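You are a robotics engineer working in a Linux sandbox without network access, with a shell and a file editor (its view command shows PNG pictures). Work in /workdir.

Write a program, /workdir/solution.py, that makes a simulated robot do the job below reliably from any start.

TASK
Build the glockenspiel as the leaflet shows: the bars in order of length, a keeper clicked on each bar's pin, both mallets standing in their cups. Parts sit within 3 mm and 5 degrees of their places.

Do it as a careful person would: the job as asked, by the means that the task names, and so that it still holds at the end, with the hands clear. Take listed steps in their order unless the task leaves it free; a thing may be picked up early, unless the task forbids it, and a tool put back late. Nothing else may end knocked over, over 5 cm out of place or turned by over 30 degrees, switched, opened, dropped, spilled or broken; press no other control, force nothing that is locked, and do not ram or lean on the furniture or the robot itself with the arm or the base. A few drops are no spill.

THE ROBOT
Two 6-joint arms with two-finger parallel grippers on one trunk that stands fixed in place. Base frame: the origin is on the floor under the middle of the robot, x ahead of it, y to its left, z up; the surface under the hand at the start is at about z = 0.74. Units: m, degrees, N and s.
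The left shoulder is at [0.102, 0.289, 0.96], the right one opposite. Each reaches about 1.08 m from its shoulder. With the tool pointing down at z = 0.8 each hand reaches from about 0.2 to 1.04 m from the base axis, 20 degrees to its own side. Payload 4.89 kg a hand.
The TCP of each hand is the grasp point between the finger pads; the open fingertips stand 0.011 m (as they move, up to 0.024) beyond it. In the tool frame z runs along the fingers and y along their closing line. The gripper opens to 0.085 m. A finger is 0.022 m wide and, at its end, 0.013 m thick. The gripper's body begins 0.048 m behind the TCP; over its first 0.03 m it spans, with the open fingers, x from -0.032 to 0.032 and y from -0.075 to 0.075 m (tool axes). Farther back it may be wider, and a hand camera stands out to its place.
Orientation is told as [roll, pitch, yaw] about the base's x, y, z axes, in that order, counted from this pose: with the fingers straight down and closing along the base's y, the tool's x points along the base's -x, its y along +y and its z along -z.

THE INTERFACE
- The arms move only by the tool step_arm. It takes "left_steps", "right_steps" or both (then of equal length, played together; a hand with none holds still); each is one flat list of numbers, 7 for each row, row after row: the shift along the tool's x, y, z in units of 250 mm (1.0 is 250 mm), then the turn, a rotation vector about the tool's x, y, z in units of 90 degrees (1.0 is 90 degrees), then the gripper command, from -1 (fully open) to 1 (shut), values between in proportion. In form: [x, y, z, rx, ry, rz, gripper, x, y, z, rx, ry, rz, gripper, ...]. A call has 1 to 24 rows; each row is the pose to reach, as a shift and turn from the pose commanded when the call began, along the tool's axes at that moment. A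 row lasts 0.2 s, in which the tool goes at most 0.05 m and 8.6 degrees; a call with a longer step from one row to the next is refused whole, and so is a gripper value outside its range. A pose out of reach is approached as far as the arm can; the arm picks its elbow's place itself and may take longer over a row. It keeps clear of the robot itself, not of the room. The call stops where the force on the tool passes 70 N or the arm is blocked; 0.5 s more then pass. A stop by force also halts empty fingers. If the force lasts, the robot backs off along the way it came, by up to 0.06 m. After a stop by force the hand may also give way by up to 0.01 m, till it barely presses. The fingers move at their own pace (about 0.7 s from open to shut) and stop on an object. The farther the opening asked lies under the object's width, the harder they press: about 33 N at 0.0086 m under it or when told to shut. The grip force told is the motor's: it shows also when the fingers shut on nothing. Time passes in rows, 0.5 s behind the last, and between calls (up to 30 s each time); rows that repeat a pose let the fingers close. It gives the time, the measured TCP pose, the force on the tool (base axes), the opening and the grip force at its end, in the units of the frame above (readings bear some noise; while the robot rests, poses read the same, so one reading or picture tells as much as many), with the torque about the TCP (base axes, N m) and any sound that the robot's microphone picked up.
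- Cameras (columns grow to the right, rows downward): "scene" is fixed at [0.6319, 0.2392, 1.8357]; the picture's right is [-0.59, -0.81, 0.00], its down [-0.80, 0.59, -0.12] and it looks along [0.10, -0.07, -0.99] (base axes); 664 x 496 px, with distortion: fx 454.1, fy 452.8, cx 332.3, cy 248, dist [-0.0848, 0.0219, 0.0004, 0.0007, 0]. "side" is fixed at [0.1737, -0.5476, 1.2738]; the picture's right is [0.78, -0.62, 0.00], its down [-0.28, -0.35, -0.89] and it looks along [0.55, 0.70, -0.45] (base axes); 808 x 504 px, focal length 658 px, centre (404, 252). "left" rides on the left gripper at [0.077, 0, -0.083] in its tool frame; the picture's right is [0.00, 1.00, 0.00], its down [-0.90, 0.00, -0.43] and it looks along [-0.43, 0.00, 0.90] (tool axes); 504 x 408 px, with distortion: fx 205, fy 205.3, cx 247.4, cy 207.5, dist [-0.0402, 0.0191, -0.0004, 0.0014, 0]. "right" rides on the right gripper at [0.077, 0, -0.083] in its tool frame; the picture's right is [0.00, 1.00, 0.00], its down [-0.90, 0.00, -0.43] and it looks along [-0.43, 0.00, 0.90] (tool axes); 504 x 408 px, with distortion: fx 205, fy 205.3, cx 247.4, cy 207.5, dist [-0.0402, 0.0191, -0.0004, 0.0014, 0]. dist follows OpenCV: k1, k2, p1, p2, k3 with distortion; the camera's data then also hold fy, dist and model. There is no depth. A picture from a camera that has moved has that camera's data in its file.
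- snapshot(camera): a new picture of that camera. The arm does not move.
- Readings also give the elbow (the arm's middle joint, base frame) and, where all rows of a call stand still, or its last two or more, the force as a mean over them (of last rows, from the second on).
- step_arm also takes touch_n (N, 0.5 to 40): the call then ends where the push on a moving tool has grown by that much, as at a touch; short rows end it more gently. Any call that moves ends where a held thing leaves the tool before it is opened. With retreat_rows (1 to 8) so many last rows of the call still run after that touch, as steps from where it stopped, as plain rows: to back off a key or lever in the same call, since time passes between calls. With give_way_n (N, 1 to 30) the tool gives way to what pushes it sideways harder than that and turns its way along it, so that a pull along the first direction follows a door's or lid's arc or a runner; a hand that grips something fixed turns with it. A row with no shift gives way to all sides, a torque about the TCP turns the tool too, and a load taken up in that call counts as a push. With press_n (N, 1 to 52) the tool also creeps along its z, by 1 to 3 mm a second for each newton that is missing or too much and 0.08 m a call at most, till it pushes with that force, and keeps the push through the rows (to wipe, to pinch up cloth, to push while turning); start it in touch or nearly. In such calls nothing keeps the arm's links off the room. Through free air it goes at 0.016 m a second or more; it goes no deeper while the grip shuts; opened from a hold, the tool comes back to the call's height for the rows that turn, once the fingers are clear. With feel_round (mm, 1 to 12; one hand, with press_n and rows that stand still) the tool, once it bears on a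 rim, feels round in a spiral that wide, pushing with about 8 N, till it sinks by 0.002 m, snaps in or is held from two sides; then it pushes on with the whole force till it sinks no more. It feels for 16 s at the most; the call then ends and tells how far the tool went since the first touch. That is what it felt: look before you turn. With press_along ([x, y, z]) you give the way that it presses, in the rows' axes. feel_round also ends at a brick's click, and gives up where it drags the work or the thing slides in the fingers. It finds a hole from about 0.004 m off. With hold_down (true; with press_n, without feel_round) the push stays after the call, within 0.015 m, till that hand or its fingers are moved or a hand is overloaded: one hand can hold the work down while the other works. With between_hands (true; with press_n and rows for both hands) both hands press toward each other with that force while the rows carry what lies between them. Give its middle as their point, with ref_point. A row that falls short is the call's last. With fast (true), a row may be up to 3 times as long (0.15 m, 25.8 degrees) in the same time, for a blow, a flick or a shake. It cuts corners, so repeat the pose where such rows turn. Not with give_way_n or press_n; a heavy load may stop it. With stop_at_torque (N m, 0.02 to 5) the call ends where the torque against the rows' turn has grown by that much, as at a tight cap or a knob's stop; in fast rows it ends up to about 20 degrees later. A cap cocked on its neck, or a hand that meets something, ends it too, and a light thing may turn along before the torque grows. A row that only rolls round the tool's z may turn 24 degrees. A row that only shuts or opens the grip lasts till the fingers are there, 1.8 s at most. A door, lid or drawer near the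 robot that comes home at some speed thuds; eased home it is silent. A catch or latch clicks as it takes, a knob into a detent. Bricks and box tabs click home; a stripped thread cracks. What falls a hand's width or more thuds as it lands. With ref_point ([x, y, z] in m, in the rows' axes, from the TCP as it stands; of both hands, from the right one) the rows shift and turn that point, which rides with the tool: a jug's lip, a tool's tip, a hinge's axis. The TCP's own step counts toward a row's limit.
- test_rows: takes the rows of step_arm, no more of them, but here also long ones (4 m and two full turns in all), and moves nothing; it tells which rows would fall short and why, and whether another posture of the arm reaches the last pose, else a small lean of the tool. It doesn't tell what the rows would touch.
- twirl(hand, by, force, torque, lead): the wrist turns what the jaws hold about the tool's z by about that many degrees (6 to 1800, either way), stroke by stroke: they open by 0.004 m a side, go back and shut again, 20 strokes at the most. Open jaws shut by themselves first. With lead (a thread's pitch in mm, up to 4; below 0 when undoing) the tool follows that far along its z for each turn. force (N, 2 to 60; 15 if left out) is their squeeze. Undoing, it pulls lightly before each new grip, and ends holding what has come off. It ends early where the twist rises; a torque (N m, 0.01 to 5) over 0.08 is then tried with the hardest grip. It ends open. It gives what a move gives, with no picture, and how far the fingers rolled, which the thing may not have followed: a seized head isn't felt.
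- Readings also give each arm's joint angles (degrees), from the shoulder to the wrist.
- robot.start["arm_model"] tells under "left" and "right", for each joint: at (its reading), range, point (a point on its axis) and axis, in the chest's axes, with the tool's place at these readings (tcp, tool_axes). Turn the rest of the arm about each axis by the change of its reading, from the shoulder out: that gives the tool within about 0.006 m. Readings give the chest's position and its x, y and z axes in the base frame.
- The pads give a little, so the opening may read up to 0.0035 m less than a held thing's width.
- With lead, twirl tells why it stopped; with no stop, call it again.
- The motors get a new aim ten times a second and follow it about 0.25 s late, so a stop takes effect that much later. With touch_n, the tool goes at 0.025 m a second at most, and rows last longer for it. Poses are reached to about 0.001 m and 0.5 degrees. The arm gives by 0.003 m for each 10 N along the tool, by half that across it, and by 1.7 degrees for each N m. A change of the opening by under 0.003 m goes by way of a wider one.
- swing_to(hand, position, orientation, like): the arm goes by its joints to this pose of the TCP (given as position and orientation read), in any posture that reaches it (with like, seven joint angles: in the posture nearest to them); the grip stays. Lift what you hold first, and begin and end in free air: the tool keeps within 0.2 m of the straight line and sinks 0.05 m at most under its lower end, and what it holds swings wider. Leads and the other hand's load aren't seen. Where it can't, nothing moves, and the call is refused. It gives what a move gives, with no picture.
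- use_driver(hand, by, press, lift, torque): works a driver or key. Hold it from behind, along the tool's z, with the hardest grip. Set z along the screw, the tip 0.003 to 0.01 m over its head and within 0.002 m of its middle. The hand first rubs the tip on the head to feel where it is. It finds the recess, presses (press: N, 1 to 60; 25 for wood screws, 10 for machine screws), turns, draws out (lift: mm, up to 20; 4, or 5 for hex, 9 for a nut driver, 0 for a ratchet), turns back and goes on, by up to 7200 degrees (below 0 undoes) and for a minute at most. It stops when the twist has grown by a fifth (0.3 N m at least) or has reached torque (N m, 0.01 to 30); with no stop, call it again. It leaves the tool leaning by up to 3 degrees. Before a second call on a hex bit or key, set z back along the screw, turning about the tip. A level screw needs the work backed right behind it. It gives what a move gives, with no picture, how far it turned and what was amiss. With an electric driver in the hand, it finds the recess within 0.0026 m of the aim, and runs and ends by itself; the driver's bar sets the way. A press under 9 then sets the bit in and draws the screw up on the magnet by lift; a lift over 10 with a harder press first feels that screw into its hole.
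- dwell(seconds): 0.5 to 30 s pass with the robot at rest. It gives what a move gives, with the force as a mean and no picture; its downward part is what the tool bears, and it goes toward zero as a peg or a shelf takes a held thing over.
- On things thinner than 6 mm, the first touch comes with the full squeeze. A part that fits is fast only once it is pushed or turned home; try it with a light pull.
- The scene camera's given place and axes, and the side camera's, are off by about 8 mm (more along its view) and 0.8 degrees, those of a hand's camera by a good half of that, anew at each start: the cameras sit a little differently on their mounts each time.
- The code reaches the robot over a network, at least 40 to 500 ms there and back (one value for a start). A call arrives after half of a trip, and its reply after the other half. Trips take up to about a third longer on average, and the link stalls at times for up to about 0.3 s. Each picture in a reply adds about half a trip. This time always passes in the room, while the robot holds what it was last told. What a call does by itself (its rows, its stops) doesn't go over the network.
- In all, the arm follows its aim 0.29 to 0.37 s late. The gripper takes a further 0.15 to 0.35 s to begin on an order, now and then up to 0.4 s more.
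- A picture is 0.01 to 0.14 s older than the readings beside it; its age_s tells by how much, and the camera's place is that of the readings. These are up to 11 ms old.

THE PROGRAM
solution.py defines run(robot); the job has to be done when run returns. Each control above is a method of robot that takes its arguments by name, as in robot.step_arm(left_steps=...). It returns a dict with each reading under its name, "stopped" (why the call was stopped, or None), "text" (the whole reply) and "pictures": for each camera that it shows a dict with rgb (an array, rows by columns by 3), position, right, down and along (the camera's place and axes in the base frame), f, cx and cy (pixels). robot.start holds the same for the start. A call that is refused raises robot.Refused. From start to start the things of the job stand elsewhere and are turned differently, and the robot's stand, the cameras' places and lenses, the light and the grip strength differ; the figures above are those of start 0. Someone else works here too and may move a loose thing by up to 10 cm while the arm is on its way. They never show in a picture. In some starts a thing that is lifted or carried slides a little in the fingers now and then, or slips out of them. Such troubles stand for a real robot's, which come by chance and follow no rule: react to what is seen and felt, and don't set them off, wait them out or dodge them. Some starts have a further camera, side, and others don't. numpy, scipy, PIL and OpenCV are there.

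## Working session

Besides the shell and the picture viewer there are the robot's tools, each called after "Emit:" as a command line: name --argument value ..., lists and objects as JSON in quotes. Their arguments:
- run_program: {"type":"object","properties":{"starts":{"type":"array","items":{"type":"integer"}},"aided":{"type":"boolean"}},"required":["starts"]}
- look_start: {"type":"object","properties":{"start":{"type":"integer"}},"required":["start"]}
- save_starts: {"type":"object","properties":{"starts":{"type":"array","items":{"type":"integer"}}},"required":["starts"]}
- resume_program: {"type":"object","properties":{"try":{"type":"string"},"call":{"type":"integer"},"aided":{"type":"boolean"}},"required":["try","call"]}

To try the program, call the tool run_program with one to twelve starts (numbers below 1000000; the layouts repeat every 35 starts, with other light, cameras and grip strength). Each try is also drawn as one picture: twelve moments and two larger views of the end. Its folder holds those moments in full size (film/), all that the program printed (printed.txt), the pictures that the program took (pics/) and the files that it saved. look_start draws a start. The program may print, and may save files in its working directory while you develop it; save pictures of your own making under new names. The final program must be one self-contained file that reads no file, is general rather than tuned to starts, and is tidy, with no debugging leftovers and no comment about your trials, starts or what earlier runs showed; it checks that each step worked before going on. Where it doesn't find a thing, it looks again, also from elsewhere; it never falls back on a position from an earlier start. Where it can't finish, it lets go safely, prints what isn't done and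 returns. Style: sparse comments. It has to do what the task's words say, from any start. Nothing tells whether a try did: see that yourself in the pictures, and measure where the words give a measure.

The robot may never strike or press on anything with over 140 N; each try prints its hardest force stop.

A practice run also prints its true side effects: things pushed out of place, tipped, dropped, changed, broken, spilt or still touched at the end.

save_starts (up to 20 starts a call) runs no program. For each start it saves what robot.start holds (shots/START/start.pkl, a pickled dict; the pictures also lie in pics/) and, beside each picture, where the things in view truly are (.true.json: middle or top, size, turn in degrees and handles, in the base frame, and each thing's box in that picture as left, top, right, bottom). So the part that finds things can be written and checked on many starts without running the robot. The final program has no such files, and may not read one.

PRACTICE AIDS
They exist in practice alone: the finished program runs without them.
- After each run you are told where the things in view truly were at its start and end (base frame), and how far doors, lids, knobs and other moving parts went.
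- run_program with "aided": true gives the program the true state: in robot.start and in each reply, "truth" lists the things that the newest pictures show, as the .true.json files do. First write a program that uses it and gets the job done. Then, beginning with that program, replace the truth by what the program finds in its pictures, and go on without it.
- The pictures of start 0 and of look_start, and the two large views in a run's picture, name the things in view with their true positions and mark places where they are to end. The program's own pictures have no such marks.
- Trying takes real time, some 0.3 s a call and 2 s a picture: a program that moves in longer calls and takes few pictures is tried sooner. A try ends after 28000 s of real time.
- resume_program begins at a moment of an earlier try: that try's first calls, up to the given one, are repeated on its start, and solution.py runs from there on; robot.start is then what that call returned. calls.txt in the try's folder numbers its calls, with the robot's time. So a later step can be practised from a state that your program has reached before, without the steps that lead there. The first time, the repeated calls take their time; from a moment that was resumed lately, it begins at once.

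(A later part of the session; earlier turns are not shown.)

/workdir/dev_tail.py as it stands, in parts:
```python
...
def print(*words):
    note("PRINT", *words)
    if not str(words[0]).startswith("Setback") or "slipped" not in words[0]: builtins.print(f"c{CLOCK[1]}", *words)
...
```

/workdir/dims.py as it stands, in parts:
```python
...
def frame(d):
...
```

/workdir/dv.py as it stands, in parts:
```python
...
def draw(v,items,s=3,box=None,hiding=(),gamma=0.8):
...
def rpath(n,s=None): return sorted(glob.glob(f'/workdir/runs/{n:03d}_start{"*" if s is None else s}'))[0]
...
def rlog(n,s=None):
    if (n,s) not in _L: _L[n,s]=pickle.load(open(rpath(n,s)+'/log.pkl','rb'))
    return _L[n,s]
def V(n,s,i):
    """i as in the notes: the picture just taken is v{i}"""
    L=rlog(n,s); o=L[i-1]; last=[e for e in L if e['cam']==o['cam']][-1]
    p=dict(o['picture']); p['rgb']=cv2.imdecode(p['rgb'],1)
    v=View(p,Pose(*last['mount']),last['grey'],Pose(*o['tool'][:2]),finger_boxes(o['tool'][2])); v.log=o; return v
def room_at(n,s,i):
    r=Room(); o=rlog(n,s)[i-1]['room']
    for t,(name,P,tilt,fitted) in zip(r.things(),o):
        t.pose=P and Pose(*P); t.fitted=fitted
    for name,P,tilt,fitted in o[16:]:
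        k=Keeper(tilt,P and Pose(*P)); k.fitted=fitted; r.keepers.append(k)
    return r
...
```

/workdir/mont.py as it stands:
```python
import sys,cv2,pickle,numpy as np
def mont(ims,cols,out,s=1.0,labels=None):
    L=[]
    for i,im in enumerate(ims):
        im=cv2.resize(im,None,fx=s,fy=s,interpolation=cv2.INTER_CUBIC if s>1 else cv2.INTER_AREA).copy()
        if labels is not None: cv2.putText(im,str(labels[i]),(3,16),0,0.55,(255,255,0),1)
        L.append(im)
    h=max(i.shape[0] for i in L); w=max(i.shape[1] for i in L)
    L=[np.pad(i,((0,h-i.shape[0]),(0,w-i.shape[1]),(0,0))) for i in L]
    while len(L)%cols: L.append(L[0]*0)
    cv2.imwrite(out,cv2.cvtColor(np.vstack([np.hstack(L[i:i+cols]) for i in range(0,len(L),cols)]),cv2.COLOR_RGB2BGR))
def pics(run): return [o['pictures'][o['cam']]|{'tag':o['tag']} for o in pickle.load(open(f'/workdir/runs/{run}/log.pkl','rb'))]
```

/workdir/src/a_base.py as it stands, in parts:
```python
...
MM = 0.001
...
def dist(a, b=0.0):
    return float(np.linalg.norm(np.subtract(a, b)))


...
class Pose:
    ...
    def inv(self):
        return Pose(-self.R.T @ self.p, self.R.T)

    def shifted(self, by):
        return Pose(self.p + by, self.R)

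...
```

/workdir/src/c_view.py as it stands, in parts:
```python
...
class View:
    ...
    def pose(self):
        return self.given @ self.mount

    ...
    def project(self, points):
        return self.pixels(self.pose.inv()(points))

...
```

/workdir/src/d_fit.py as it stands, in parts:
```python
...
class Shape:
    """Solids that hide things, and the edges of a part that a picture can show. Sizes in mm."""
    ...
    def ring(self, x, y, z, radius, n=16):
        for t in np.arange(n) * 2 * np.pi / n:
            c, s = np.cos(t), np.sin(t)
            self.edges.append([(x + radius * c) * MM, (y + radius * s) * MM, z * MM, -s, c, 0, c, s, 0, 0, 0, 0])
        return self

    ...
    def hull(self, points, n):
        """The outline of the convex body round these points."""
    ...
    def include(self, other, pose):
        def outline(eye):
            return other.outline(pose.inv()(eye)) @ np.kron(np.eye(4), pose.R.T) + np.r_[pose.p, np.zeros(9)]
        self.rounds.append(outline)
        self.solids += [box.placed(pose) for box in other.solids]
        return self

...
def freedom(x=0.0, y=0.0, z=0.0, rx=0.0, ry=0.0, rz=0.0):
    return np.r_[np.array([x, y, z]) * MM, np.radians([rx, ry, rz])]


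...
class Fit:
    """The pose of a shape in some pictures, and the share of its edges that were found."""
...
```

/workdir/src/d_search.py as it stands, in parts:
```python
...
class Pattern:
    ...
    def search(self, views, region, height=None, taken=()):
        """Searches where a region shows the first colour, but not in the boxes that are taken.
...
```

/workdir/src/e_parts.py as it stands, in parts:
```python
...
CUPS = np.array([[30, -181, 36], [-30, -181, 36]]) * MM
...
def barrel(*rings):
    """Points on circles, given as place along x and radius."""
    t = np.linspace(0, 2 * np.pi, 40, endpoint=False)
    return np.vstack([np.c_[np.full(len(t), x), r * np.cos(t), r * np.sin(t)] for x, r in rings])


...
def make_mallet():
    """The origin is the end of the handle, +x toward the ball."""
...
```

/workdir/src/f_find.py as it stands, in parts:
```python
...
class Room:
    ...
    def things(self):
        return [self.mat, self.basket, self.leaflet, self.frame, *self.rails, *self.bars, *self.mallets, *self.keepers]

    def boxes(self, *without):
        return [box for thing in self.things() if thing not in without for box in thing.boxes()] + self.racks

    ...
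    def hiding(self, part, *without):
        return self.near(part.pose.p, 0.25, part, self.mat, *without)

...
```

```bash
cd /workdir; cut -c1-210 runs/019_start16/notes.txt
```

```text
c17 t38 v8 calibrated right [53 0.1713 [0. 0. 0. 0. 0. 0.]] [-0.96 -0.24  0.83]
c35 t85 v16 calibrated left [41 0.1453 [0. 0. 0. 0. 0. 0.]] [-1.02 -0.27 -0.32]
c35 t85 v16 survey [[basket 1.32]] 8
c35 t85 v16 state mount_rail [0]
c35 t85 v16 plan red rail left 0 <[-41.4   0.   28.3] [ 0. 10.  0.]v>
c37 t101 v17 pre red rail 0.9136 <[ 0.3 -0.3  0. ] [-0.  0.  0.]>
c40 t106 v17 took 0.0161 <[ 0.4  0.  -0.4] [0. 0. 0.]>
c43 t110 v18 held False [[0.9173 0.6573 91 [0.11 0.41 0.03] [-0.    0.01  0.02]] [0.9237 0.7051 94 [-0.33  0.45  1.65] [-0.01  0.88 -0.02]]]
c43 t110 v18 frame 0.7 117 [-0.4  0.5]
c44 t112 v18 steady [ 0.64  0.18 10.79]
c45 t114 v18 lowered 0.00109 [-0.2  1.1  1. ]
c49 t121 v19 frame 0.9206 302 [ 0.44 -0.37]
c49 t121 v19 confirm red rail 0.8655 202 [0.44 0.6  0.32] [ 0.01  0.08 -0.1 ]
c49 t121 v19 state mount_rail [1]
c49 t121 v19 plan green rail left 0 <[-41.4   0.   28.3] [ 0. 10.  0.]v>
c51 t126 v20 pre green rail 0.8428 <[ 0.1 -0.3  0. ] [-0.  0.  0.]>
c54 t131 v20 took 0.0161 <[ 0.9  0.  -0. ] [ 0.  -0.1  0. ]>
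c57 t137 v21 held False [[0.8043 0.5899 89 [-0.19  0.3   0.05] [-0.01 -0.02  0.13]] [0.8222 0.6266 90 [-0.22  0.35  1.45] [-0.02  0.35  0.12]]]
c57 t137 v21 frame 0.8763 225 [0.32 0.19]
c60 t141 v21 steady [-0.7   0.01 10.72]
c61 t143 v21 lowered 0.001024 [0.6 0.5 1.2]
c65 t151 v22 frame 0.9232 398 [-0.37 -0.14]
c65 t151 v22 confirm green rail 0.9275 190 [ 0.49 -0.11  0.05] [-0.39 -0.01  0.14]
c65 t151 v22 state inspect []
c69 t156 v24 frame 0.8917 1266 [0.01 0.04]
c69 t156 v24 confirm red rail 0.871 378 [0.44 0.68 0.  ] [-0.06  0.02 -0.04]
c69 t156 v24 confirm green rail 0.8329 356 [ 0.28 -0.04  0.21] [ 0.1  -0.13  0.12]
c69 t156 v24 state lay_bar [0]
c69 t156 v24 plan red bar left 0 <[ 0.   0.  16.8] [0. 0. 0.]v>
c71 t161 v25 pre red bar 0.9655 <[-0.4  0.1  0. ] [0. 0. 0.]>
c74 t166 v25 took 0.0261 <[0.2 0.  0.9] [0.  0.1 0. ]>
c78 t176 v26 held False [[0.9524 0.7101 60 [-0.35 -0.13  0.13] [ 0.    0.   -0.02]] [0.9524 0.7522 60 [-0.16 -0.1   0.46] [ 0.01 -0.29  0.02]]]
c78 t176 v26 frame 0.8276 186 [ 0.22 -0.03]
c80 t178 v26 steady [-0.64  0.18 17.27]
c81 t180 v26 lowered -0.00074 [ 0.   1.2 -0.1]
c84 t183 v27 confirm red bar 0.9383 78 [ 1.18 -0.48 -0.17] [-0.1  -0.26  0.22]
c84 t183 v27 state lay_bar [1]
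c84 t183 v27 plan orange bar left 0 <[ 0.   0.  16.8] [0. 0. 0.]v>
c86 t187 v28 pre orange bar 0.9195 <[-0.2 -0.   0. ] [-0.1  0.   0. ]>
c89 t192 v28 took 0.0261 <[-0.  0.  0.] [ 0.  -0.1  0. ]>
c92 t199 v29 held False [[0.9595 0.8048 71 [-0.09  0.03 -0.03] [ 0.   -0.05  0.04]] [0.9595 0.8155 71 [-0.    0.04  0.1 ] [ 0.   -0.2   0.04]]]
c92 t199 v29 frame 0.8945 253 [-0.01  0.08]
c94 t202 v29 steady [ 0.62 -0.08 16.73]
c95 t204 v29 lowered 0.0001704 [-0.9 -0.3 -0.4]
c98 t207 v30 confirm orange bar 0.939 79 [ 0.22 -0.16  0.19] [-0.09 -0.09  0.12]
c98 t207 v30 state lay_bar [2]
c98 t207 v30 plan yellow bar left 0 <[ 0.   0.  16.8] [0. 0. 0.]v>
c100 t212 v31 pre yellow bar 0.9655 <[0.2 0.1 0. ] [0. 0. 0.]>
c103 t217 v31 took 0.0258 <[ 1.2  0.  -1.3] [ 0.  -0.2  0. ]>
c107 t226 v32 held False [[0.9583 0.7805 69 [-0.34 -0.28  0.2 ] [ 0.01  0.05 -0.17]] [0.9583 0.8085 69 [-0.32 -0.27  0.49] [ 0.01 -0.08 -0.16]]]
c107 t226 v32 frame 0.8933 323 [ 0.01 -0.05]
c110 t230 v32 steady [-0.01 -0.29 17.3 ]
c111 t231 v32 lowered -0.001291 [-0.2 -0.2  0.1]
c114 t235 v33 confirm yellow bar 0.9625 77 [-0.88 -0.17  0.01] [ 0.08 -0.19 -0.39]
c114 t235 v33 state lay_bar [3]
c114 t235 v33 plan green bar left 0 <[ 0.   0.  16.8] [0. 0. 0.]v>
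c116 t239 v34 pre green bar 0.9655 <[-0.1  0.1  0. ] [-0.1  0.   0. ]>
c119 t244 v34 took 0.026 <[ 0.   0.  -1.6] [0.  0.1 0. ]>
c122 t250 v35 held False [[0.9444 0.7262 69 [ 0.07 -0.27  0.18] [0.01 0.05 0.04]] [0.9306 0.7736 69 [-0.48 -0.25  0.9 ] [ 0.01 -0.1   0.06]]]
c122 t250 v35 frame 0.9147 470 [-0.03  0.13]
c125 t254 v35 steady [-1.19 -0.44 17.02]
c126 t256 v35 lowered -0.0006384 [-0.7  1.  -0.7]
c129 t260 v36 confirm green bar 0.962 76 [ 0.11  1.33 -0.5 ] [ 0.03 -0.1  -0.08]
c129 t260 v36 state lay_bar [4]
c129 t260 v36 plan teal bar right 4 <[ 0.   0.  16.8] [0. 0. 0.]v>
c132 t268 v37 pre teal bar 0.962 <[ 0.3 -0.1  0. ] [0. 0. 0.]>
c135 t273 v37 took 0.0261 <[0.2 0.  0.8] [0. 0. 0.]>
c138 t280 v38 held False [[0.875 0.6055 61 [-0.56 -0.08 -0.05] [ 0.    0.03 -0.01]] [0.9355 0.7136 59 [-1.07 -0.11 -0.69] [ 0.    0.83 -0.03]]]
c138 t280 v38 frame 0.6144 591 [0.2  0.49]
c140 t283 v38 steady [-0.65  0.2  16.15]
c141 t285 v38 lowered -0.0004818 [0.  0.2 0.2]
c144 t288 v39 confirm teal bar 0.9583 69 [-0.14  0.86  1.13] [-0.1   0.83  0.13]
c144 t288 v39 state lay_bar [5]
c144 t288 v39 plan blue bar right 0 <[ 0.   0.  16.8] [0. 0. 0.]v>
c146 t293 v40 pre blue bar 0.9241 <[ 0.4 -0.3  0. ] [-0.  0.  0.]>
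c149 t298 v40 took 0.0258 <[ 0.8  0.  -1. ] [0.  0.1 0. ]>
c152 t305 v41 held False [[0.873 0.5916 60 [-0.17 -0.1  -0.02] [ 0.    0.02 -0.  ]] [0.871 0.6596 59 [-1.03 -0.08 -0.48] [0.   0.84 0.04]]]
c152 t305 v41 frame 0.6359 583 [-0.05 -0.2 ]
c155 t309 v41 steady [-0.45  0.47 16.61]
c156 t311 v41 lowered -0.0001115 [0.9 1.  0. ]
c159 t314 v42 confirm blue bar 0.96 72 [-0.72 -0.28  1.4 ] [0.13 0.53 0.04]
c159 t314 v42 state lay_bar [6]
c159 t314 v42 plan purple bar right 2.8 <[ 0.   0.  16.8] [0. 0. 0.]v>
c161 t318 v43 pre purple bar 0.8861 <[0. 0. 0.] [-0.1  0.   0. ]>
c164 t323 v43 took 0.026 <[ 0.6  0.  -0.2] [ 0.  -0.1  0. ]>
c167 t329 v44 held False [[0.9508 0.6914 58 [-0.07 -0.03  0.  ] [ 0.    0.05 -0.16]] [0.9344 0.7724 58 [-0.85 -0.03 -0.24] [ 0.    0.78 -0.19]]]
c167 t329 v44 frame 0.5671 546 [0.16 0.56]
c169 t332 v44 steady [-0.32  0.55 17.29]
c170 t334 v44 lowered -0.0004115 [-1.   0.4 -0.1]
c173 t337 v45 confirm purple bar 0.9589 70 [-0.2  -0.67  1.45] [ 0.    0.45 -0.22]
c173 t337 v45 state lay_bar [7]
c173 t337 v45 plan white bar right 0 <[ 0.   0.  16.8] [0. 0. 0.]v>
c175 t341 v46 pre white bar 0.962 <[0.8 0.  0. ] [0.1 0.  0. ]>
c178 t346 v46 took 0.0258 <[-1.1  0.  -0.4] [0. 0. 0.]>
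c181 t353 v47 held False [[0.798 0.6524 58 [-0.14 -0.17 -0.05] [0.   0.01 0.1 ]] [0.8496 0.7364 59 [ 0.65 -0.24 -1.27] [0.01 0.55 0.03]]]
c181 t353 v47 frame 0.5816 509 [ 0.24 -0.  ]
c182 t354 v47 steady [ 0.08 -0.62 17.46]
c183 t356 v47 lowered -9.888e-05 [ 0.2  0.5 -0.2]
c186 t360 v48 confirm white bar 0.96 72 [-0.81  0.46  2.49] [ 0.04  0.3  -0.02]
c186 t360 v48 state inspect []
c191 t371 v50 frame 0.8396 1835 [-0.75 -0.74]
c191 t371 v50 confirm red bar 0.9561 111 [ 0.93 -0.45  0.2 ] [ 0.35 -0.    0.42]
c191 t371 v50 confirm orange bar 0.9811 156 [0.27 0.11 0.27] [0.24 0.02 0.32]
c191 t371 v50 confirm yellow bar 0.9784 136 [-1.08 -0.11  0.3 ] [ 0.27  0.05 -0.47]
c191 t371 v50 confirm green bar 0.9394 96 [-0.66  1.38  0.34] [-0.02 -0.02 -0.32]
c191 t371 v50 confirm teal bar 0.9691 94 [-0.02  1.28  0.49] [-0.07  0.02 -0.24]
c191 t371 v50 confirm blue bar 0.9466 128 [-0.47  0.03  0.49] [-0.14  0.06 -0.08]
c191 t371 v50 confirm purple bar 0.9281 150 [-0.07 -0.37  0.46] [-0.16 -0.08  0.01]
c191 t371 v50 confirm white bar 0.9677 121 [0.73 0.67 0.63] [-0.3   0.04  0.09]
c191 t371 v50 state click_keeper [0]
c195 t381 v52 keeper True <[873.6 117.2 758. ] [0. 0. 0.]> [[0.82 0 0] [0.62 180 0] [0.44 90 48] [0.42 90 -42]] 0.9552
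c195 t381 v52 plan keeper left 0.1667 <[873.6 117.2 778.8] [0. 0. 0.]v> <[706.8 327.9 830.8] [90.  0.  0.]v>
c197 t386 v53 pre keeper 0.9143 <[0.3 0.  0. ] [0. 0. 0.]>
c200 t391 v53 took 0.013 <[ 0.4  0.  -0.2] [ 0.  -0.1  0. ]>
c203 t398 v54 frame 0.7294 344 [0.18 0.01]
c206 t402 v54 steady [-0.05 -0.36  8.9 ]
c207 heard: snap
c207 t405 v54 lowered [ 0.55  0.44 -0.7 ] [-0.6 -0.4  0.4]
c209 t408 v54 state click_keeper [1]
c213 t418 v56 keeper True <[926.8 252.4 746. ] [0. 0. 0.]> [[0.87 0 0] [0.67 180 0] [0.42 90 -43] [0.42 90 47]] 0.9552
c213 t418 v56 plan keeper left 0.1667 <[926.8 252.4 766.8] [0. 0. 0.]v> <[706.5 295.1 830.8] [90.  0.  0.]v>
c215 t423 v57 pre keeper 0.8857 <[-0.1 -0.   0. ] [0. 0. 0.]>
c218 t428 v57 took 0.0129 <[-0.3  0.   0. ] [0.  0.1 0. ]>
c221 t435 v58 frame 0.73 360 [0.1 0.3]
c222 t436 v58 steady [-0.26 -0.19  9.  ]
c223 heard: snap
c223 t439 v58 lowered [ 0.64 -0.39 -0.3 ] [-1.1  1.   5.1]
c225 t443 v58 state click_keeper [2]
c229 t452 v60 keeper True <[829.6 -25.8 758. ] [0. 0. 0.]> [[0.85 0 0] [0.65 180 0] [0.45 90 49] [0.42 90 -131]] 0.9552
c229 t452 v60 plan keeper left 0.1667 <[829.6 -25.8 778.8] [0. 0. 0.]v> <[706.  262.3 830.8] [90.  0.  0.]v>
c231 t456 v61 pre keeper 0.9143 <[0.1 0.2 0. ] [0. 0. 0.]>
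c234 t461 v61 took 0.0129 <[-0.4  0.   0. ] [0.  0.3 0. ]>
c237 t469 v62 frame 0.7698 355 [-0.21  0.09]
c238 t470 v62 steady [ 0.19 -0.22  8.4 ]
c239 heard: snap
c239 t473 v62 lowered [ 0.19  0.18 -0.9 ] [ 2.5 -2.9  3.4]
c241 t476 v62 state click_keeper [3]
c245 t486 v64 keeper True <[873.6 -18.6 758. ] [0. 0. 0.]> [[0.65 0 0] [0.46 180 0] [0.43 90 -140] [0.41 90 41]] 0.9206
c245 t486 v64 plan keeper left 3.662 <[871.6 -15.2 780.3] [-60. -10.  -0.]v> <[705.4 225.4 832.3] [ 90. -10.   0.]v>
c247 t491 v65 pre keeper 0.9143 <[ 0.1 -0.4  0. ] [0. 0. 0.]>
c250 t496 v65 took 0.0128 <[0.2 0.  0.2] [-0.   0.1 -0. ]>
c254 t505 v66 frame 0.7464 393 [-0.27  0.26]
c256 t508 v66 steady [ 0.36 -0.41  8.2 ]
c257 heard: snap
c257 t510 v66 lowered [ 0.16 -0.01 -1.2 ] [3.7 1.1 2.8]
c259 t514 v66 state click_keeper [4]
c263 t523 v68 keeper True <[778.8 354.3 758. ] [0. 0. 0.]> [[0.87 0 0] [0.68 180 0] [0.46 90 50] [0.44 90 -41]] 0.9545
c263 t523 v68 plan keeper left 0.6667 <[778.8 354.3 778.8] [45.  0.  0.]v> <[704.7 196.5 830.8] [90.  0.  0.]v>
c265 t529 v69 pre keeper 0.9143 <[-0.   0.1  0. ] [0. 0. 0.]>
c268 t534 v69 took 0.0127 <[0.3 0.  0.7] [-0.   0.2 -0. ]>
c271 t539 v70 frame 0.7651 376 [-0.2   0.14]
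c272 t541 v70 steady [0.33 0.44 7.4 ]
c273 heard: snap
c273 t543 v70 lowered [ 0.33 -0.56 -1.  ] [ 3.  -3.7  2.3]
c275 t547 v70 state click_keeper [5]
c279 t556 v72 keeper True <[995.2 241.7 746. ] [0. 0. 0.]> [[0.8 0 0] [0.61 180 0] [0.56 90 -159] [0.55 90 132]] 0.9552
c279 t556 v72 plan keeper left 8.566 <[988.2 245.7 768.3] [-30. -10.   0.]v> <[704.  155.4 832.3] [ 90. -10.   0.]v>
c281 t562 v73 pre keeper 0.9143 <[ 0.1 -0.   0. ] [0. 0. 0.]>
c284 t567 v73 took 0.0128 <[-0.4 -0.  -0.9] [-0.  -0.2 -0. ]>
c288 t576 v74 frame 0.7486 415 [0.07 0.04]
c290 t579 v74 steady [0.05 0.58 9.1 ]
c291 heard: snap
c291 t581 v74 lowered [ 0.55 -0.62 -0.7 ] [-0.4 -2.   4.7]
c293 t585 v74 state click_keeper [6]
c297 t595 v76 keeper True <[974.1 285.4 746. ] [0. 0. 0.]> [[0.82 0 0] [0.62 180 0] [0.47 90 -138] [0.47 90 43]] 0.9552
c297 t595 v76 plan keeper left 2.995 <[970.2 285.4 768.3] [  0. -10.   0.]v> <[703.6 126.4 832.3] [ 90. -10.   0.]v>
c299 t600 v77 pre keeper 0.9143 <[0.1 0.1 0. ] [0. 0. 0.]>
c302 t606 v77 took 0.0127 <[-0.4  0.  -0.3] [0.  0.1 0. ]>
c305 t612 v78 frame 0.8472 412 [ 0.14 -0.19]
c307 t615 v78 steady [-0.04 -0.3   7.8 ]
c308 heard: snap
c308 t618 v78 lowered [ 0.46 -0.3  -0.4 ] [-2.7  3.   4.9]
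c310 t622 v78 state click_keeper [7]
c314 t632 v80 keeper True <[925.5 349.8 746.5] [1.3 0.  0. ]> [[0.85 90 1] [0.65 90 -179] [0.41 45 -51] [0.37 90 -87]] 0.95
c314 t632 v80 stage left 45.65 <[929.5 349.9 766.8] [1.3 0.  0. ]v> <[814.4 113.8 779.3] [0. 0. 0.]v>
c316 t639 v81 pre keeper 0.8571 <[-0.3 -0.1  0. ] [0. 0. 0.]>
c319 t644 v81 took 0.0127 <[-1.   0.   0.8] [ 0.  -0.1  0. ]>
c322 t651 v81 set down [-1.29 -0.48  0.29] [-0.4  1.2 -0.3]
c328 t662 v83 keeper True <[807.8 113.3 758.5] [-0.3  0.   0. ]> [[0.84 90 0] [0.63 90 -180] [0.36 90 -94] [0.35 90 91]] 0.9552
c328 t662 v83 stage left 19.16 <[815.8 113.3 780.3] [179.7 -10.    0. ]v> <[864.4 131.9 775.1] [90. 61. -0.]v>
c331 t681 v84 pre keeper 0.9143 <[0.1 0.  0. ] [0. 0. 0.]>
c334 t686 v84 took 0.0126 <[-0.6  0.  -0.6] [ 0. -0. -0.]>
c339 t702 v84 set down [0.31 0.56 0.34] [0.3 0.  0.7]
c345 t716 v86 keeper True <[864.5 114.9 758. ] [0. 0. 0.]> [[0.76 0 0] [0.57 180 0] [0.41 90 52] [0.39 90 -42]] 0.95
c345 t716 v86 plan keeper left 0.1667 <[864.5 114.9 778.8] [0. 0. 0.]v> <[703.2  97.1 830.8] [90.  0.  0.]v>
c347 t721 v87 pre keeper 0.9143 <[0.1 0.3 0. ] [0. 0. 0.]>
c350 t726 v87 took 0.013 <[ 0.8  0.  -0.6] [ 0.  -0.1  0. ]>
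c353 t733 v88 frame 0.7593 375 [-0.06 -0.02]
c356 t736 v88 steady [-0.14  0.63  8.7 ]
c357 heard: snap
c357 t739 v88 lowered [ 0.36 -0.47 -0.9 ] [-2.2  1.2  3.1]
c359 t743 v88 state inspect []
c363 t750 v90 frame 0.9123 1477 [ 0.42 -0.23]
c363 t750 v90 pinned 0 []
c363 t750 v90 pinned 1 []
c363 t750 v90 pinned 2 []
c363 t750 v90 pinned 3 []
c363 t750 v90 pinned 4 []
c363 t750 v90 pinned 5 []
c363 t750 v90 pinned 6 []
c363 t750 v90 pinned 7 []
c363 t750 v90 state stand_mallet [0]
c363 t750 v90 plan mallet right 7.669 <[57.7  0.  12.7] [ 0. 45.  0.]v>
c366 t757 v91 pre mallet 0.9048 <[-0.6  0.   0. ] [0.1 0.  0. ]>
c369 t763 v91 took 0.0116 <[-0.4  0.   0.6] [0. 0. 0.]>
c373 t772 v92 held False [[0.8216 0.422 33 [-0.11  0.01  0.03] [-0.   -0.01  0.05]] [0.5429 0.4267 32 [-0.93 -0.08 -1.09] [ 0.    0.91 -0.01]]]
c373 t772 v92 frame 0.4496 542 [0.18 0.52]
c380 t792 v95 found red bar 0 <[661.2 325.8 801.7] [3.1 0.  0. ]> 0.9209 [0.5185 nan 0 nan]
c388 t826 v95 steady [-0.76  0.41 31.44]
c389 t830 v95 lowered 0.002445 [ 0.4 -0.5  1.1]
c391 t833 v95 state stand_mallet [1]
c391 t833 v95 plan mallet right 4.371 <[57.7  0.  12.7] [ 0. 45.  0.]v>
c395 t845 v96 pre mallet 0.9048 <[-0.2  0.1  0. ] [0.1 0.  0. ]>
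c398 t850 v96 took 0.0115 <[-1.8  0.  -1.3] [0. 0. 0.]>
c402 t859 v97 held False [[0.4856 0.4328 36 [ 0.1  -0.1   0.02] [ 0.    0.   -0.04]] [0.5263 0.4544 35 [-0.74 -0.13 -0.32] [ 0.01  0.7  -0.03]]]
c402 t859 v97 frame 0.5493 588 [0.99 0.95]
c403 t860 v97 steady [ 0.39 -0.3  31.49]
c404 t862 v97 lowered 0.02629 [-0.7 -1.  -0.7]
c405 t864 v97 lowered again 0.02619 [-0.6 -1.8 -0.6]
c406 t884 v97 felt 0.00159 [-0.21 -1.8   0.59] None
c408 t888 v97 state inspect []
c415 t902 v100 frame 0.912 2388 [-2.22 -1.74]
c415 t902 v100 confirm mallet 0.7178 243 [ 0.47 -0.25  1.73] [-0.11  0.07 -0.06]
c415 t902 v100 confirm mallet 0.6074 243 [-0.23  0.17  1.91] [-0.12 -0.12 -0.02]
c415 t902 v100 pinned 0 []
c415 t902 v100 pinned 1 []
c415 t902 v100 pinned 2 []
c415 t902 v100 pinned 3 []
c415 t902 v100 pinned 4 []
c415 t902 v100 pinned 5 []
c415 t902 v100 pinned 6 []
c415 t902 v100 pinned 7 []
c416 t906 v100 PRINT The glockenspiel is built.
```

View /workdir/runs/019_start17/film.png

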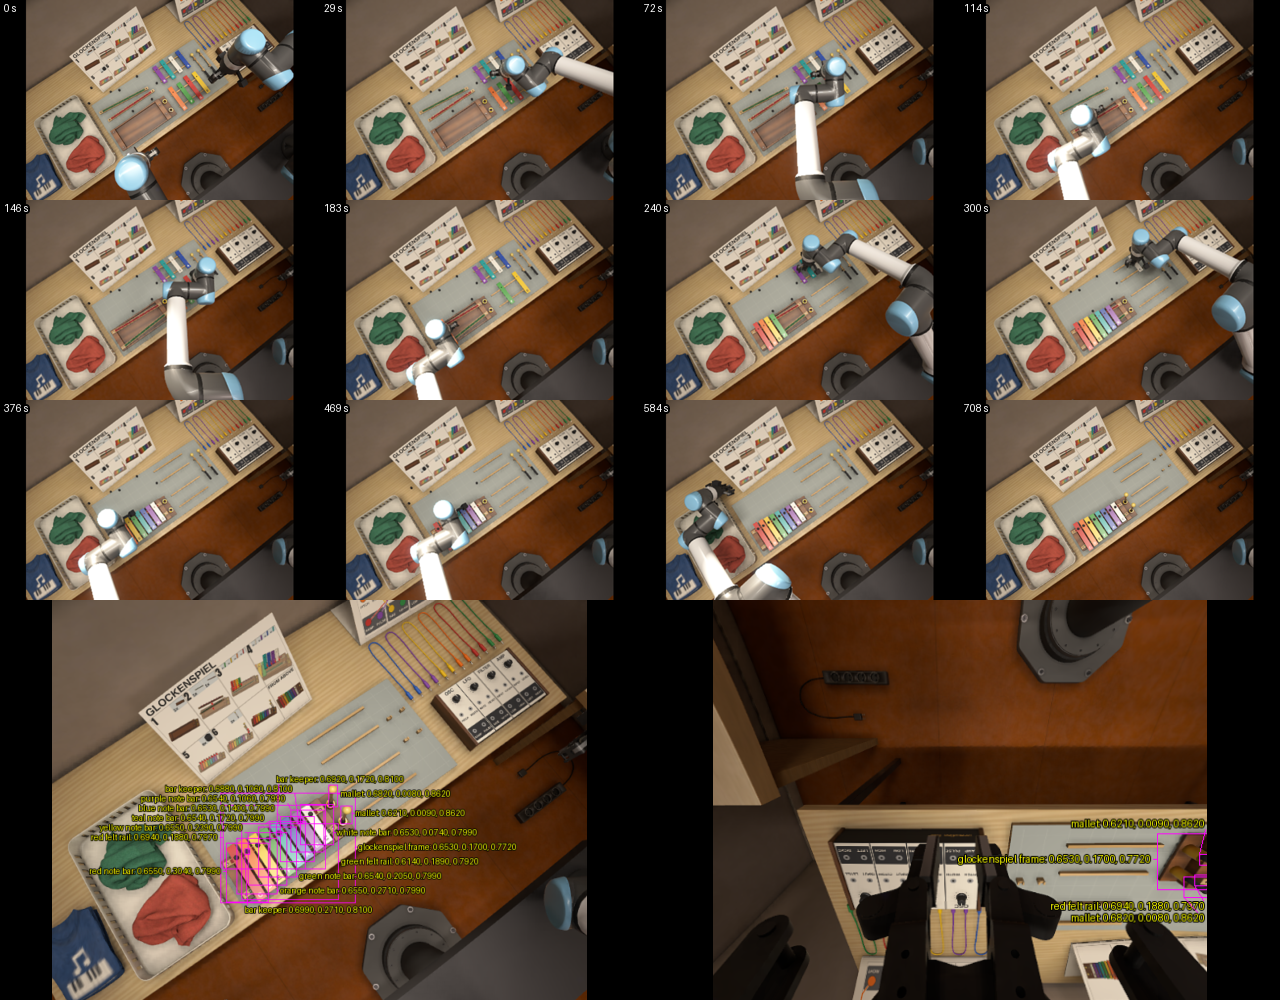

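```bash
cd /workdir && cat > sm.py <<'E'
"""sm.py run [start]: anomalies of a run"""
import sys,glob,re
n=int(sys.argv[1])
for d in sorted(glob.glob(f'runs/{n:03d}_start{sys.argv[2] if len(sys.argv)>2 else "*"}')):
    print('=====',d)
    try: L=open(d+'/notes.txt').read().splitlines()
    except Exception: print('no notes'); continue
    step=''
    for l in L:
        w=l.split(); k=w[3] if len(w)>3 and w[1][0]=='t' else w[1]
        if k=='state': step=''.join(w[4:]); continue
        num=lambda i: float(w[i].strip('[]'))
        show=k in('PRINT','STOP','found','felt','survey','stage','lay','shove','pivoted','heard:','odd') and 'heard: snap' not in l
        if k=='lowered' and w[4]=='again': show=True
        if k=='frame' and num(4)<0.5: show=True
        if k=='held' and w[4]=='True': show=True
        if k=='keeper' and (w[4]=='False' or num(-1)<0.7): show=True
        if k=='confirm' and float(re.search(r' (0\.\d+|0|1) ',l[20:]).group(1))<0.62: show=True
        if show: print(step[:4]+step[-3:],l[:170])
E
python3 sm.py 19 17; grep -A8 "state stand" runs/019_start17/notes.txt | cut -c1-200
```

```text
===== runs/019_start17
 c34 t75 v16 survey [[basket 1.22]] 8
clic[3] c251 STOP stopped in row 15 (left hand): the held thing left the tool; the commanded pose is now the
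clic[3] c251 t438 v65 PRINT Setback: the keeper slipped out.
clic[3] c255 t445 v67 keeper False <[752.6 163.3 758. ] [66.1  2.   0.5]> [[0.01 90 90] [0 90 -90] [0 90 45] [0 90 -45]] 0.005055
stan[0] c357 t639 v91 frame 0.4676 550 [0.17 0.04]
stan[1] c375 t671 v93 lowered again 0.02589 [ 0.8 -0.8  1.2]
stan[1] c376 t689 v93 felt 0.0009907 [-4.04 -0.28 -0.01] None
inspt[] c386 t708 v96 PRINT The glockenspiel is built.
c347 t620 v89 state stand_mallet [0]
c347 t620 v89 plan mallet right 7.264 <[57.7  0.  12.7] [ 0. 45.  0.]v>
c350 t626 v90 pre mallet 0.8889 <[-0.6 -0.   0. ] [-0.  0.  0.]>
c353 t631 v90 took 0.0115 <[-0.   0.  -0.5] [ 0.  -0.1  0. ]>
c357 t639 v91 held False [[0.6389 0.4183 33 [-0.67 -0.06 -0.01] [-0.   -0.02  0.03]] [0.6111 0.4409 33 [-0.99 -0.34 -1.37] [ 0.02  1.01 -0.01]]]
c357 t639 v91 frame 0.4676 550 [0.17 0.04]
c358 t640 v91 steady [ 0.45 -0.16 31.72]
c359 t644 v91 lowered 0.002425 [ 0.3 -1.   0.2]
c361 t646 v91 state stand_mallet [1]
c361 t646 v91 plan mallet right 5.667 <[57.7  0.  12.7] [ 0. 45.  0.]v>
c364 t653 v92 pre mallet 0.9016 <[-0.4  0.1  0. ] [0.1 0.  0. ]>
c367 t657 v92 took 0.0119 <[0.1 0.  1. ] [0. 0. 0.]>
c371 t666 v93 held False [[0.6778 0.4681 32 [-0.66  0.01 -0.02] [-0.   -0.02  0.03]] [0.7622 0.5147 32 [-0.92  0.05  0.09] [-0.01 -0.55  0.05]]]
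c371 t666 v93 frame 0.6335 428 [0.62 0.43]
c373 t668 v93 steady [-0.14 -0.08 30.29]
c374 t669 v93 lowered 0.02729 [-0.2  0.4  0.8]
c375 t671 v93 lowered again 0.02589 [ 0.8 -0.8  1.2]
```

```bash
cd /workdir && cat > t.py <<'E'
from dv import *
ims=[]
import re
for n,s in ((18,16),(19,16),(19,17)):
    for l in open(rpath(n,s)+'/notes.txt'):
        if ' held ' in l:
            i=int(l.split()[2][1:]); o=rlog(n,s)[i-1]
            if o['hold'][0]!='mallet': continue
            v=V(n,s,i); r=room_at(n,s,i); k=0 if not r.mallets[0].fitted else 1
            hold=Pose(*o['hold'][1:]); m=make_mallet()
            sh=Shape().ring(0,0,0,12,24).ring(0,0,0,8,16)
            P=r.frame.pose@Pose(CUPS[k]); u=v.project(P.p)
            ims.append(draw(v,[(sh,P),(m.shape,v.tool@hold)],s=5,box=(u[0]-40,u[1]-50,u[0]+40,u[1]+60),gamma=0.6))
            print(n,s,i,k,P,v.tool@hold,v.pose.p-P.p)
mont(ims,3,'my/a.png')
E
python3 t.py
```

```text
18 16 18 0 <[703.2  30.1 786.3] [2.5 0.  0. ]> <[704.2  29.3 794.5] [  2.4 -89.8   0. ]> [-0.1301 -0.0068  0.0697]
18 16 24 0 <[703.4  30.7 786.3] [2.4 0.  0. ]> <[654.4 167.6 856.1] [ 75.2 -53.3  -0.2]> [-0.0669  0.0702  0.1972]
18 16 26 1 <[643.3  28.2 788. ] [2.5 0.  0. ]> <[643.2  27.9 795.6] [ 92.4 -89.9 -89.9]> [-0.1322 -0.0062  0.0691]
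18 16 26 1 <[643.3  28.2 788. ] [2.5 0.  0. ]> <[643.2  27.9 795.6] [ 92.4 -89.9 -89.9]> [-0.1322 -0.0062  0.0691]
19 16 92 0 <[703.6  31.4 788. ] [2.5 0.  0. ]> <[703.   31.5 796.4] [ 98.  -89.7 -70.7]> [-0.1168 -0.0602  0.0689]
19 16 97 1 <[644.3  28.5 788. ] [2.6 0.  0. ]> <[644.4  27.2 796.9] [62.8 89.8 35.1]> [-0.1161 -0.0629  0.0712]Traceback (most recent call last):
  File "/workdir/t.py", line 7, in <module>
    i=int(l.split()[2][1:]); o=rlog(n,s)[i-1]
ValueError: invalid literal for int() with base 10: 'topped'
```

View /workdir/my/a.png

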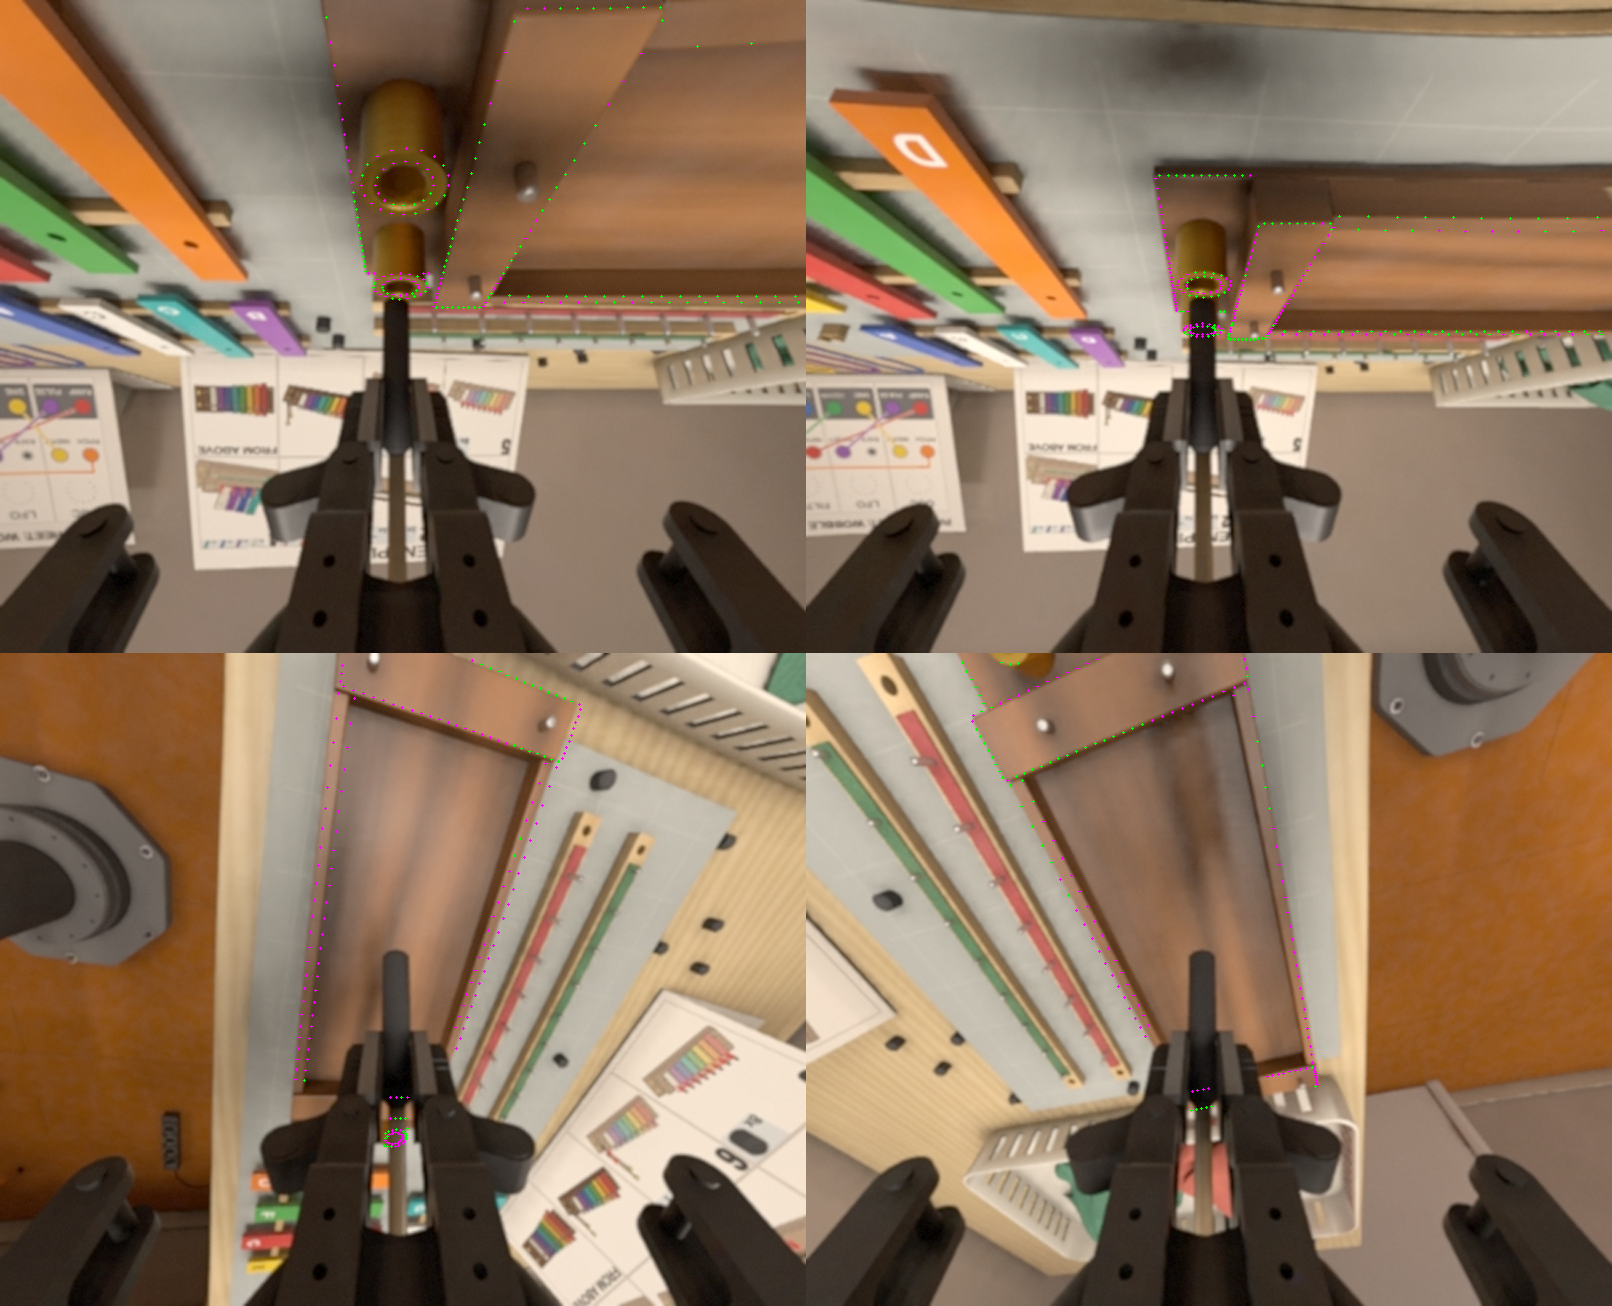

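```bash
cd /workdir && sed -i "s/if ' held ' in l:/if ' held False' in l or ' held True' in l:/" t.py && python3 t.py | tail -2
```

```text
19 17 91 0 <[685.4   8.5 788. ] [-0.1  0.   0. ]> <[685.8   8.4 798.3] [-30.3 -89.7  55. ]> [-0.1177 -0.0562  0.0706]
19 17 93 1 <[626.    8.6 788. ] [0. 0. 0.]> <[627.2   7.7 794.7] [ 85.2 -89.8 -35.4]> [-0.0818 -0.1006  0.0664]
```

View /workdir/my/a.png

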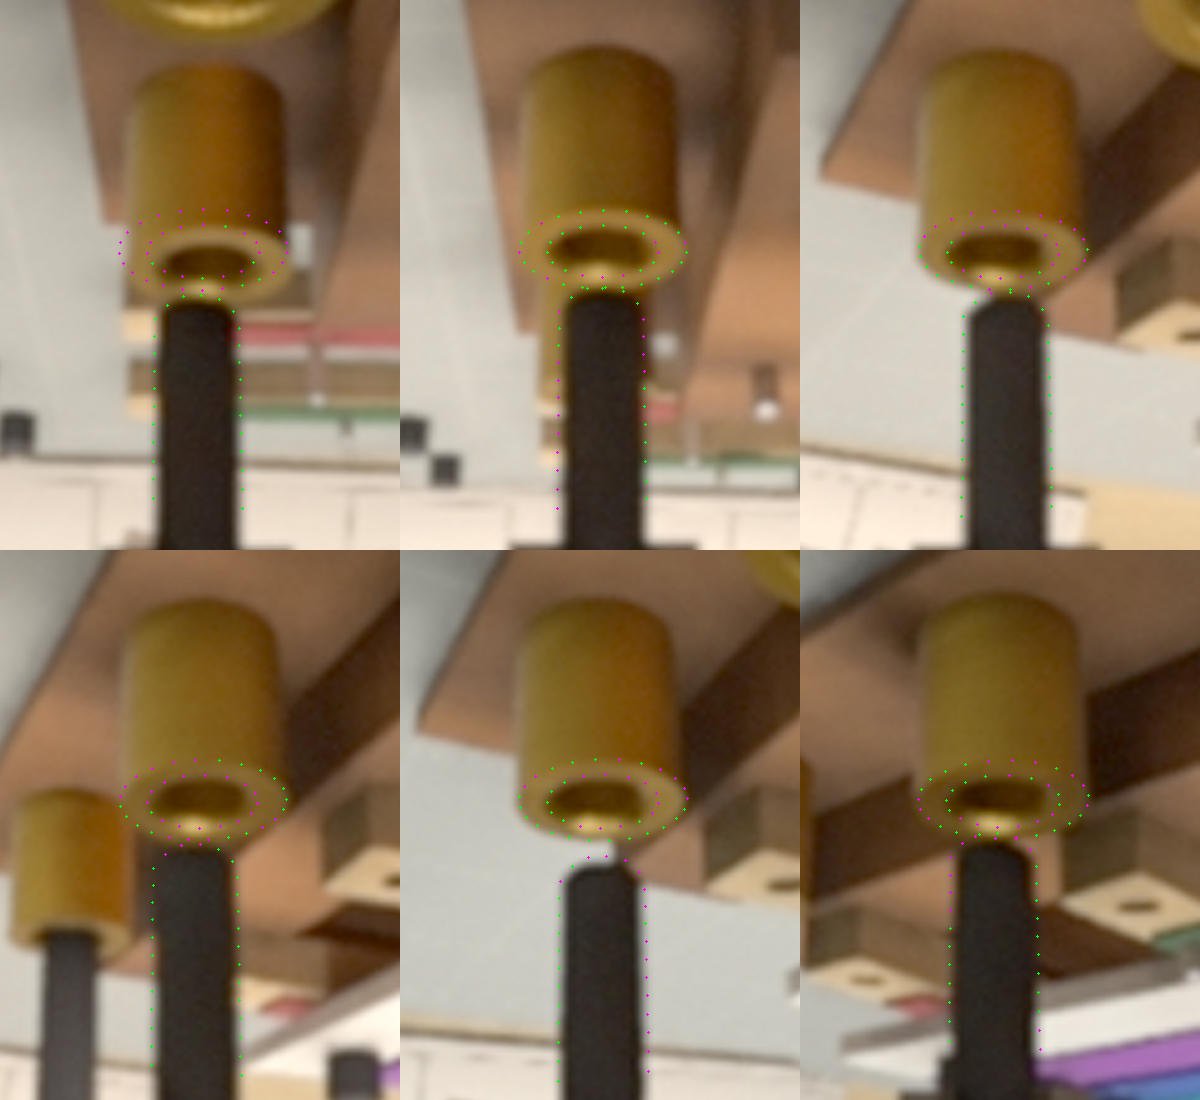

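```bash
cd /workdir && cat > t.py <<'E'
from dv import *
for n,s in ((19,16),(19,17)):
    for l in open(rpath(n,s)+'/notes.txt'):
        w=l.split()
        if len(w)>4 and w[3]=='frame':
            i=int(w[2][1:]); o=rlog(n,s)[i-1]
            if not o['hold']: continue
            v=V(n,s,i); r=room_at(n,s,i)
            group=[p for p in [*r.bars,r.frame,*r.rails] if p.fitted or p is r.frame]
            whole=Shape()
            for p in group: whole.include(p.shape,r.frame.pose.inv()@p.pose)
            part=[t for t in r.things() if t.name==o['hold'][0]][0]
            hid=r.hiding(r.frame,*group)+part.boxes(v.tool@Pose(*o['hold'][1:]))
            out=[]
            for d in ([0,0,0],[3,-3,0],[8,5,0],[0,15,0],[15,0,0],[20,-15,0],[60,40,0],[0,33,0]):
                f=Fit(whole,r.frame.pose.shifted(np.array(d)*MM),[v],freedom(1.5,1.5,rz=0.4),hiding=hid)
                out.append(f"{f.share:.2f}/{dist(f.pose.p,r.frame.pose.p)/MM:.0f}")
            if s==17 or part.name=='mallet': print(s,i,part.name[:8],*out)
            if part.name=='mallet':
                k=0 if not r.mallets[0].fitted else 1
                P=r.frame.pose@Pose(CUPS[k])
                for rad in (11.5,12):
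                    cup=Shape().hull(barrel((-28,rad),(0,rad))[:,::-1],48).ring(0,0,0,rad,16)
                    f=Fit(cup,P,[v],freedom(1.5,1.5),(4,2,1.5),hid); print('   cup',rad,f.share,f.count,f.change[:3]/MM)
E
python3 t.py
```

```text
16 92 mallet 0.45/1 0.26/3 0.39/8 0.26/15 0.20/15 0.11/25 0.22/71 0.35/35
   cup 11.5 0.6908282483278178 55 [1.1112 0.2012 0.    ]
   cup 12 0.6356827445378146 55 [1.6417 0.2938 0.    ]
16 97 mallet 0.54/1 0.56/1 0.40/9 0.39/12 0.30/16 0.16/24 0.30/71 0.43/36
   cup 11.5 0.5614430061556431 55 [0.9783 1.0907 0.    ]
   cup 12 0.6332476216196241 55 [1.4664 0.6402 0.    ]
17 18 red rail 0.82/0 0.84/0 0.25/9 0.36/15 0.33/17 0.17/24 0.05/72 0.43/31
17 21 green ra 0.87/0 0.51/4 0.21/9 0.37/14 0.21/14 0.11/26 0.09/72 0.43/31
17 26 red bar 0.87/0 0.87/0 0.27/10 0.42/14 0.27/16 0.15/25 0.16/72 0.39/35
17 29 orange b 0.91/0 0.91/0 0.30/9 0.37/14 0.29/14 0.12/24 0.19/73 0.33/33
17 32 yellow b 0.92/0 0.92/0 0.22/9 0.34/14 0.33/14 0.10/26 0.21/72 0.30/34
17 35 green ba 0.81/0 0.81/0 0.24/11 0.28/15 0.36/16 0.13/25 0.21/73 0.34/34
17 38 teal bar 0.66/0 0.65/0 0.17/10 0.16/16 0.36/16 0.09/25 0.15/71 0.28/34
17 41 blue bar 0.58/0 0.53/0 0.19/10 0.13/16 0.29/16 0.09/25 0.23/72 0.28/33
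17 44 purple b 0.60/0 0.59/0 0.18/10 0.13/16 0.38/16 0.11/24 0.19/72 0.34/33
17 47 white ba 0.58/0 0.58/0 0.18/10 0.20/17 0.34/16 0.12/25 0.19/72 0.36/33
17 54 keeper 0.77/0 0.77/0 0.16/9 0.21/16 0.42/15 0.12/24 0.13/72 0.27/33
17 58 keeper 0.81/0 0.77/0 0.25/10 0.17/16 0.49/14 0.14/25 0.12/72 0.30/33
17 62 keeper 0.74/1 0.70/0 0.22/10 0.15/15 0.49/14 0.15/26 0.11/73 0.36/32
17 71 keeper 0.78/0 0.77/0 0.17/10 0.17/16 0.54/14 0.13/25 0.08/73 0.29/33
17 75 keeper 0.76/0 0.77/0 0.22/10 0.20/15 0.44/14 0.15/25 0.10/73 0.27/32
17 79 keeper 0.73/0 0.74/0 0.23/10 0.21/16 0.36/16 0.13/25 0.09/73 0.27/33
17 83 keeper 0.66/1 0.48/1 0.21/9 0.28/14 0.34/16 0.13/25 0.09/73 0.24/32
17 87 keeper 0.60/0 0.57/1 0.21/8 0.26/14 0.39/16 0.13/25 0.13/71 0.27/33
17 91 mallet 0.47/0 0.36/2 0.40/9 0.25/15 0.21/15 0.09/25 0.20/69 0.28/34
   cup 11.5 0.7419354838709677 59 [1.1169 0.0207 0.    ]
   cup 12 0.6496939635674637 58 [ 0.6814 -0.408   0.    ]
17 93 mallet 0.63/1 0.63/1 0.32/7 0.40/13 0.35/14 0.15/25 0.23/73 0.33/31
   cup 11.5 0.7411392656713506 55 [0.2732 0.7996 0.    ]
   cup 12 0.7285056855072218 55 [0.8694 0.7988 0.    ]
```

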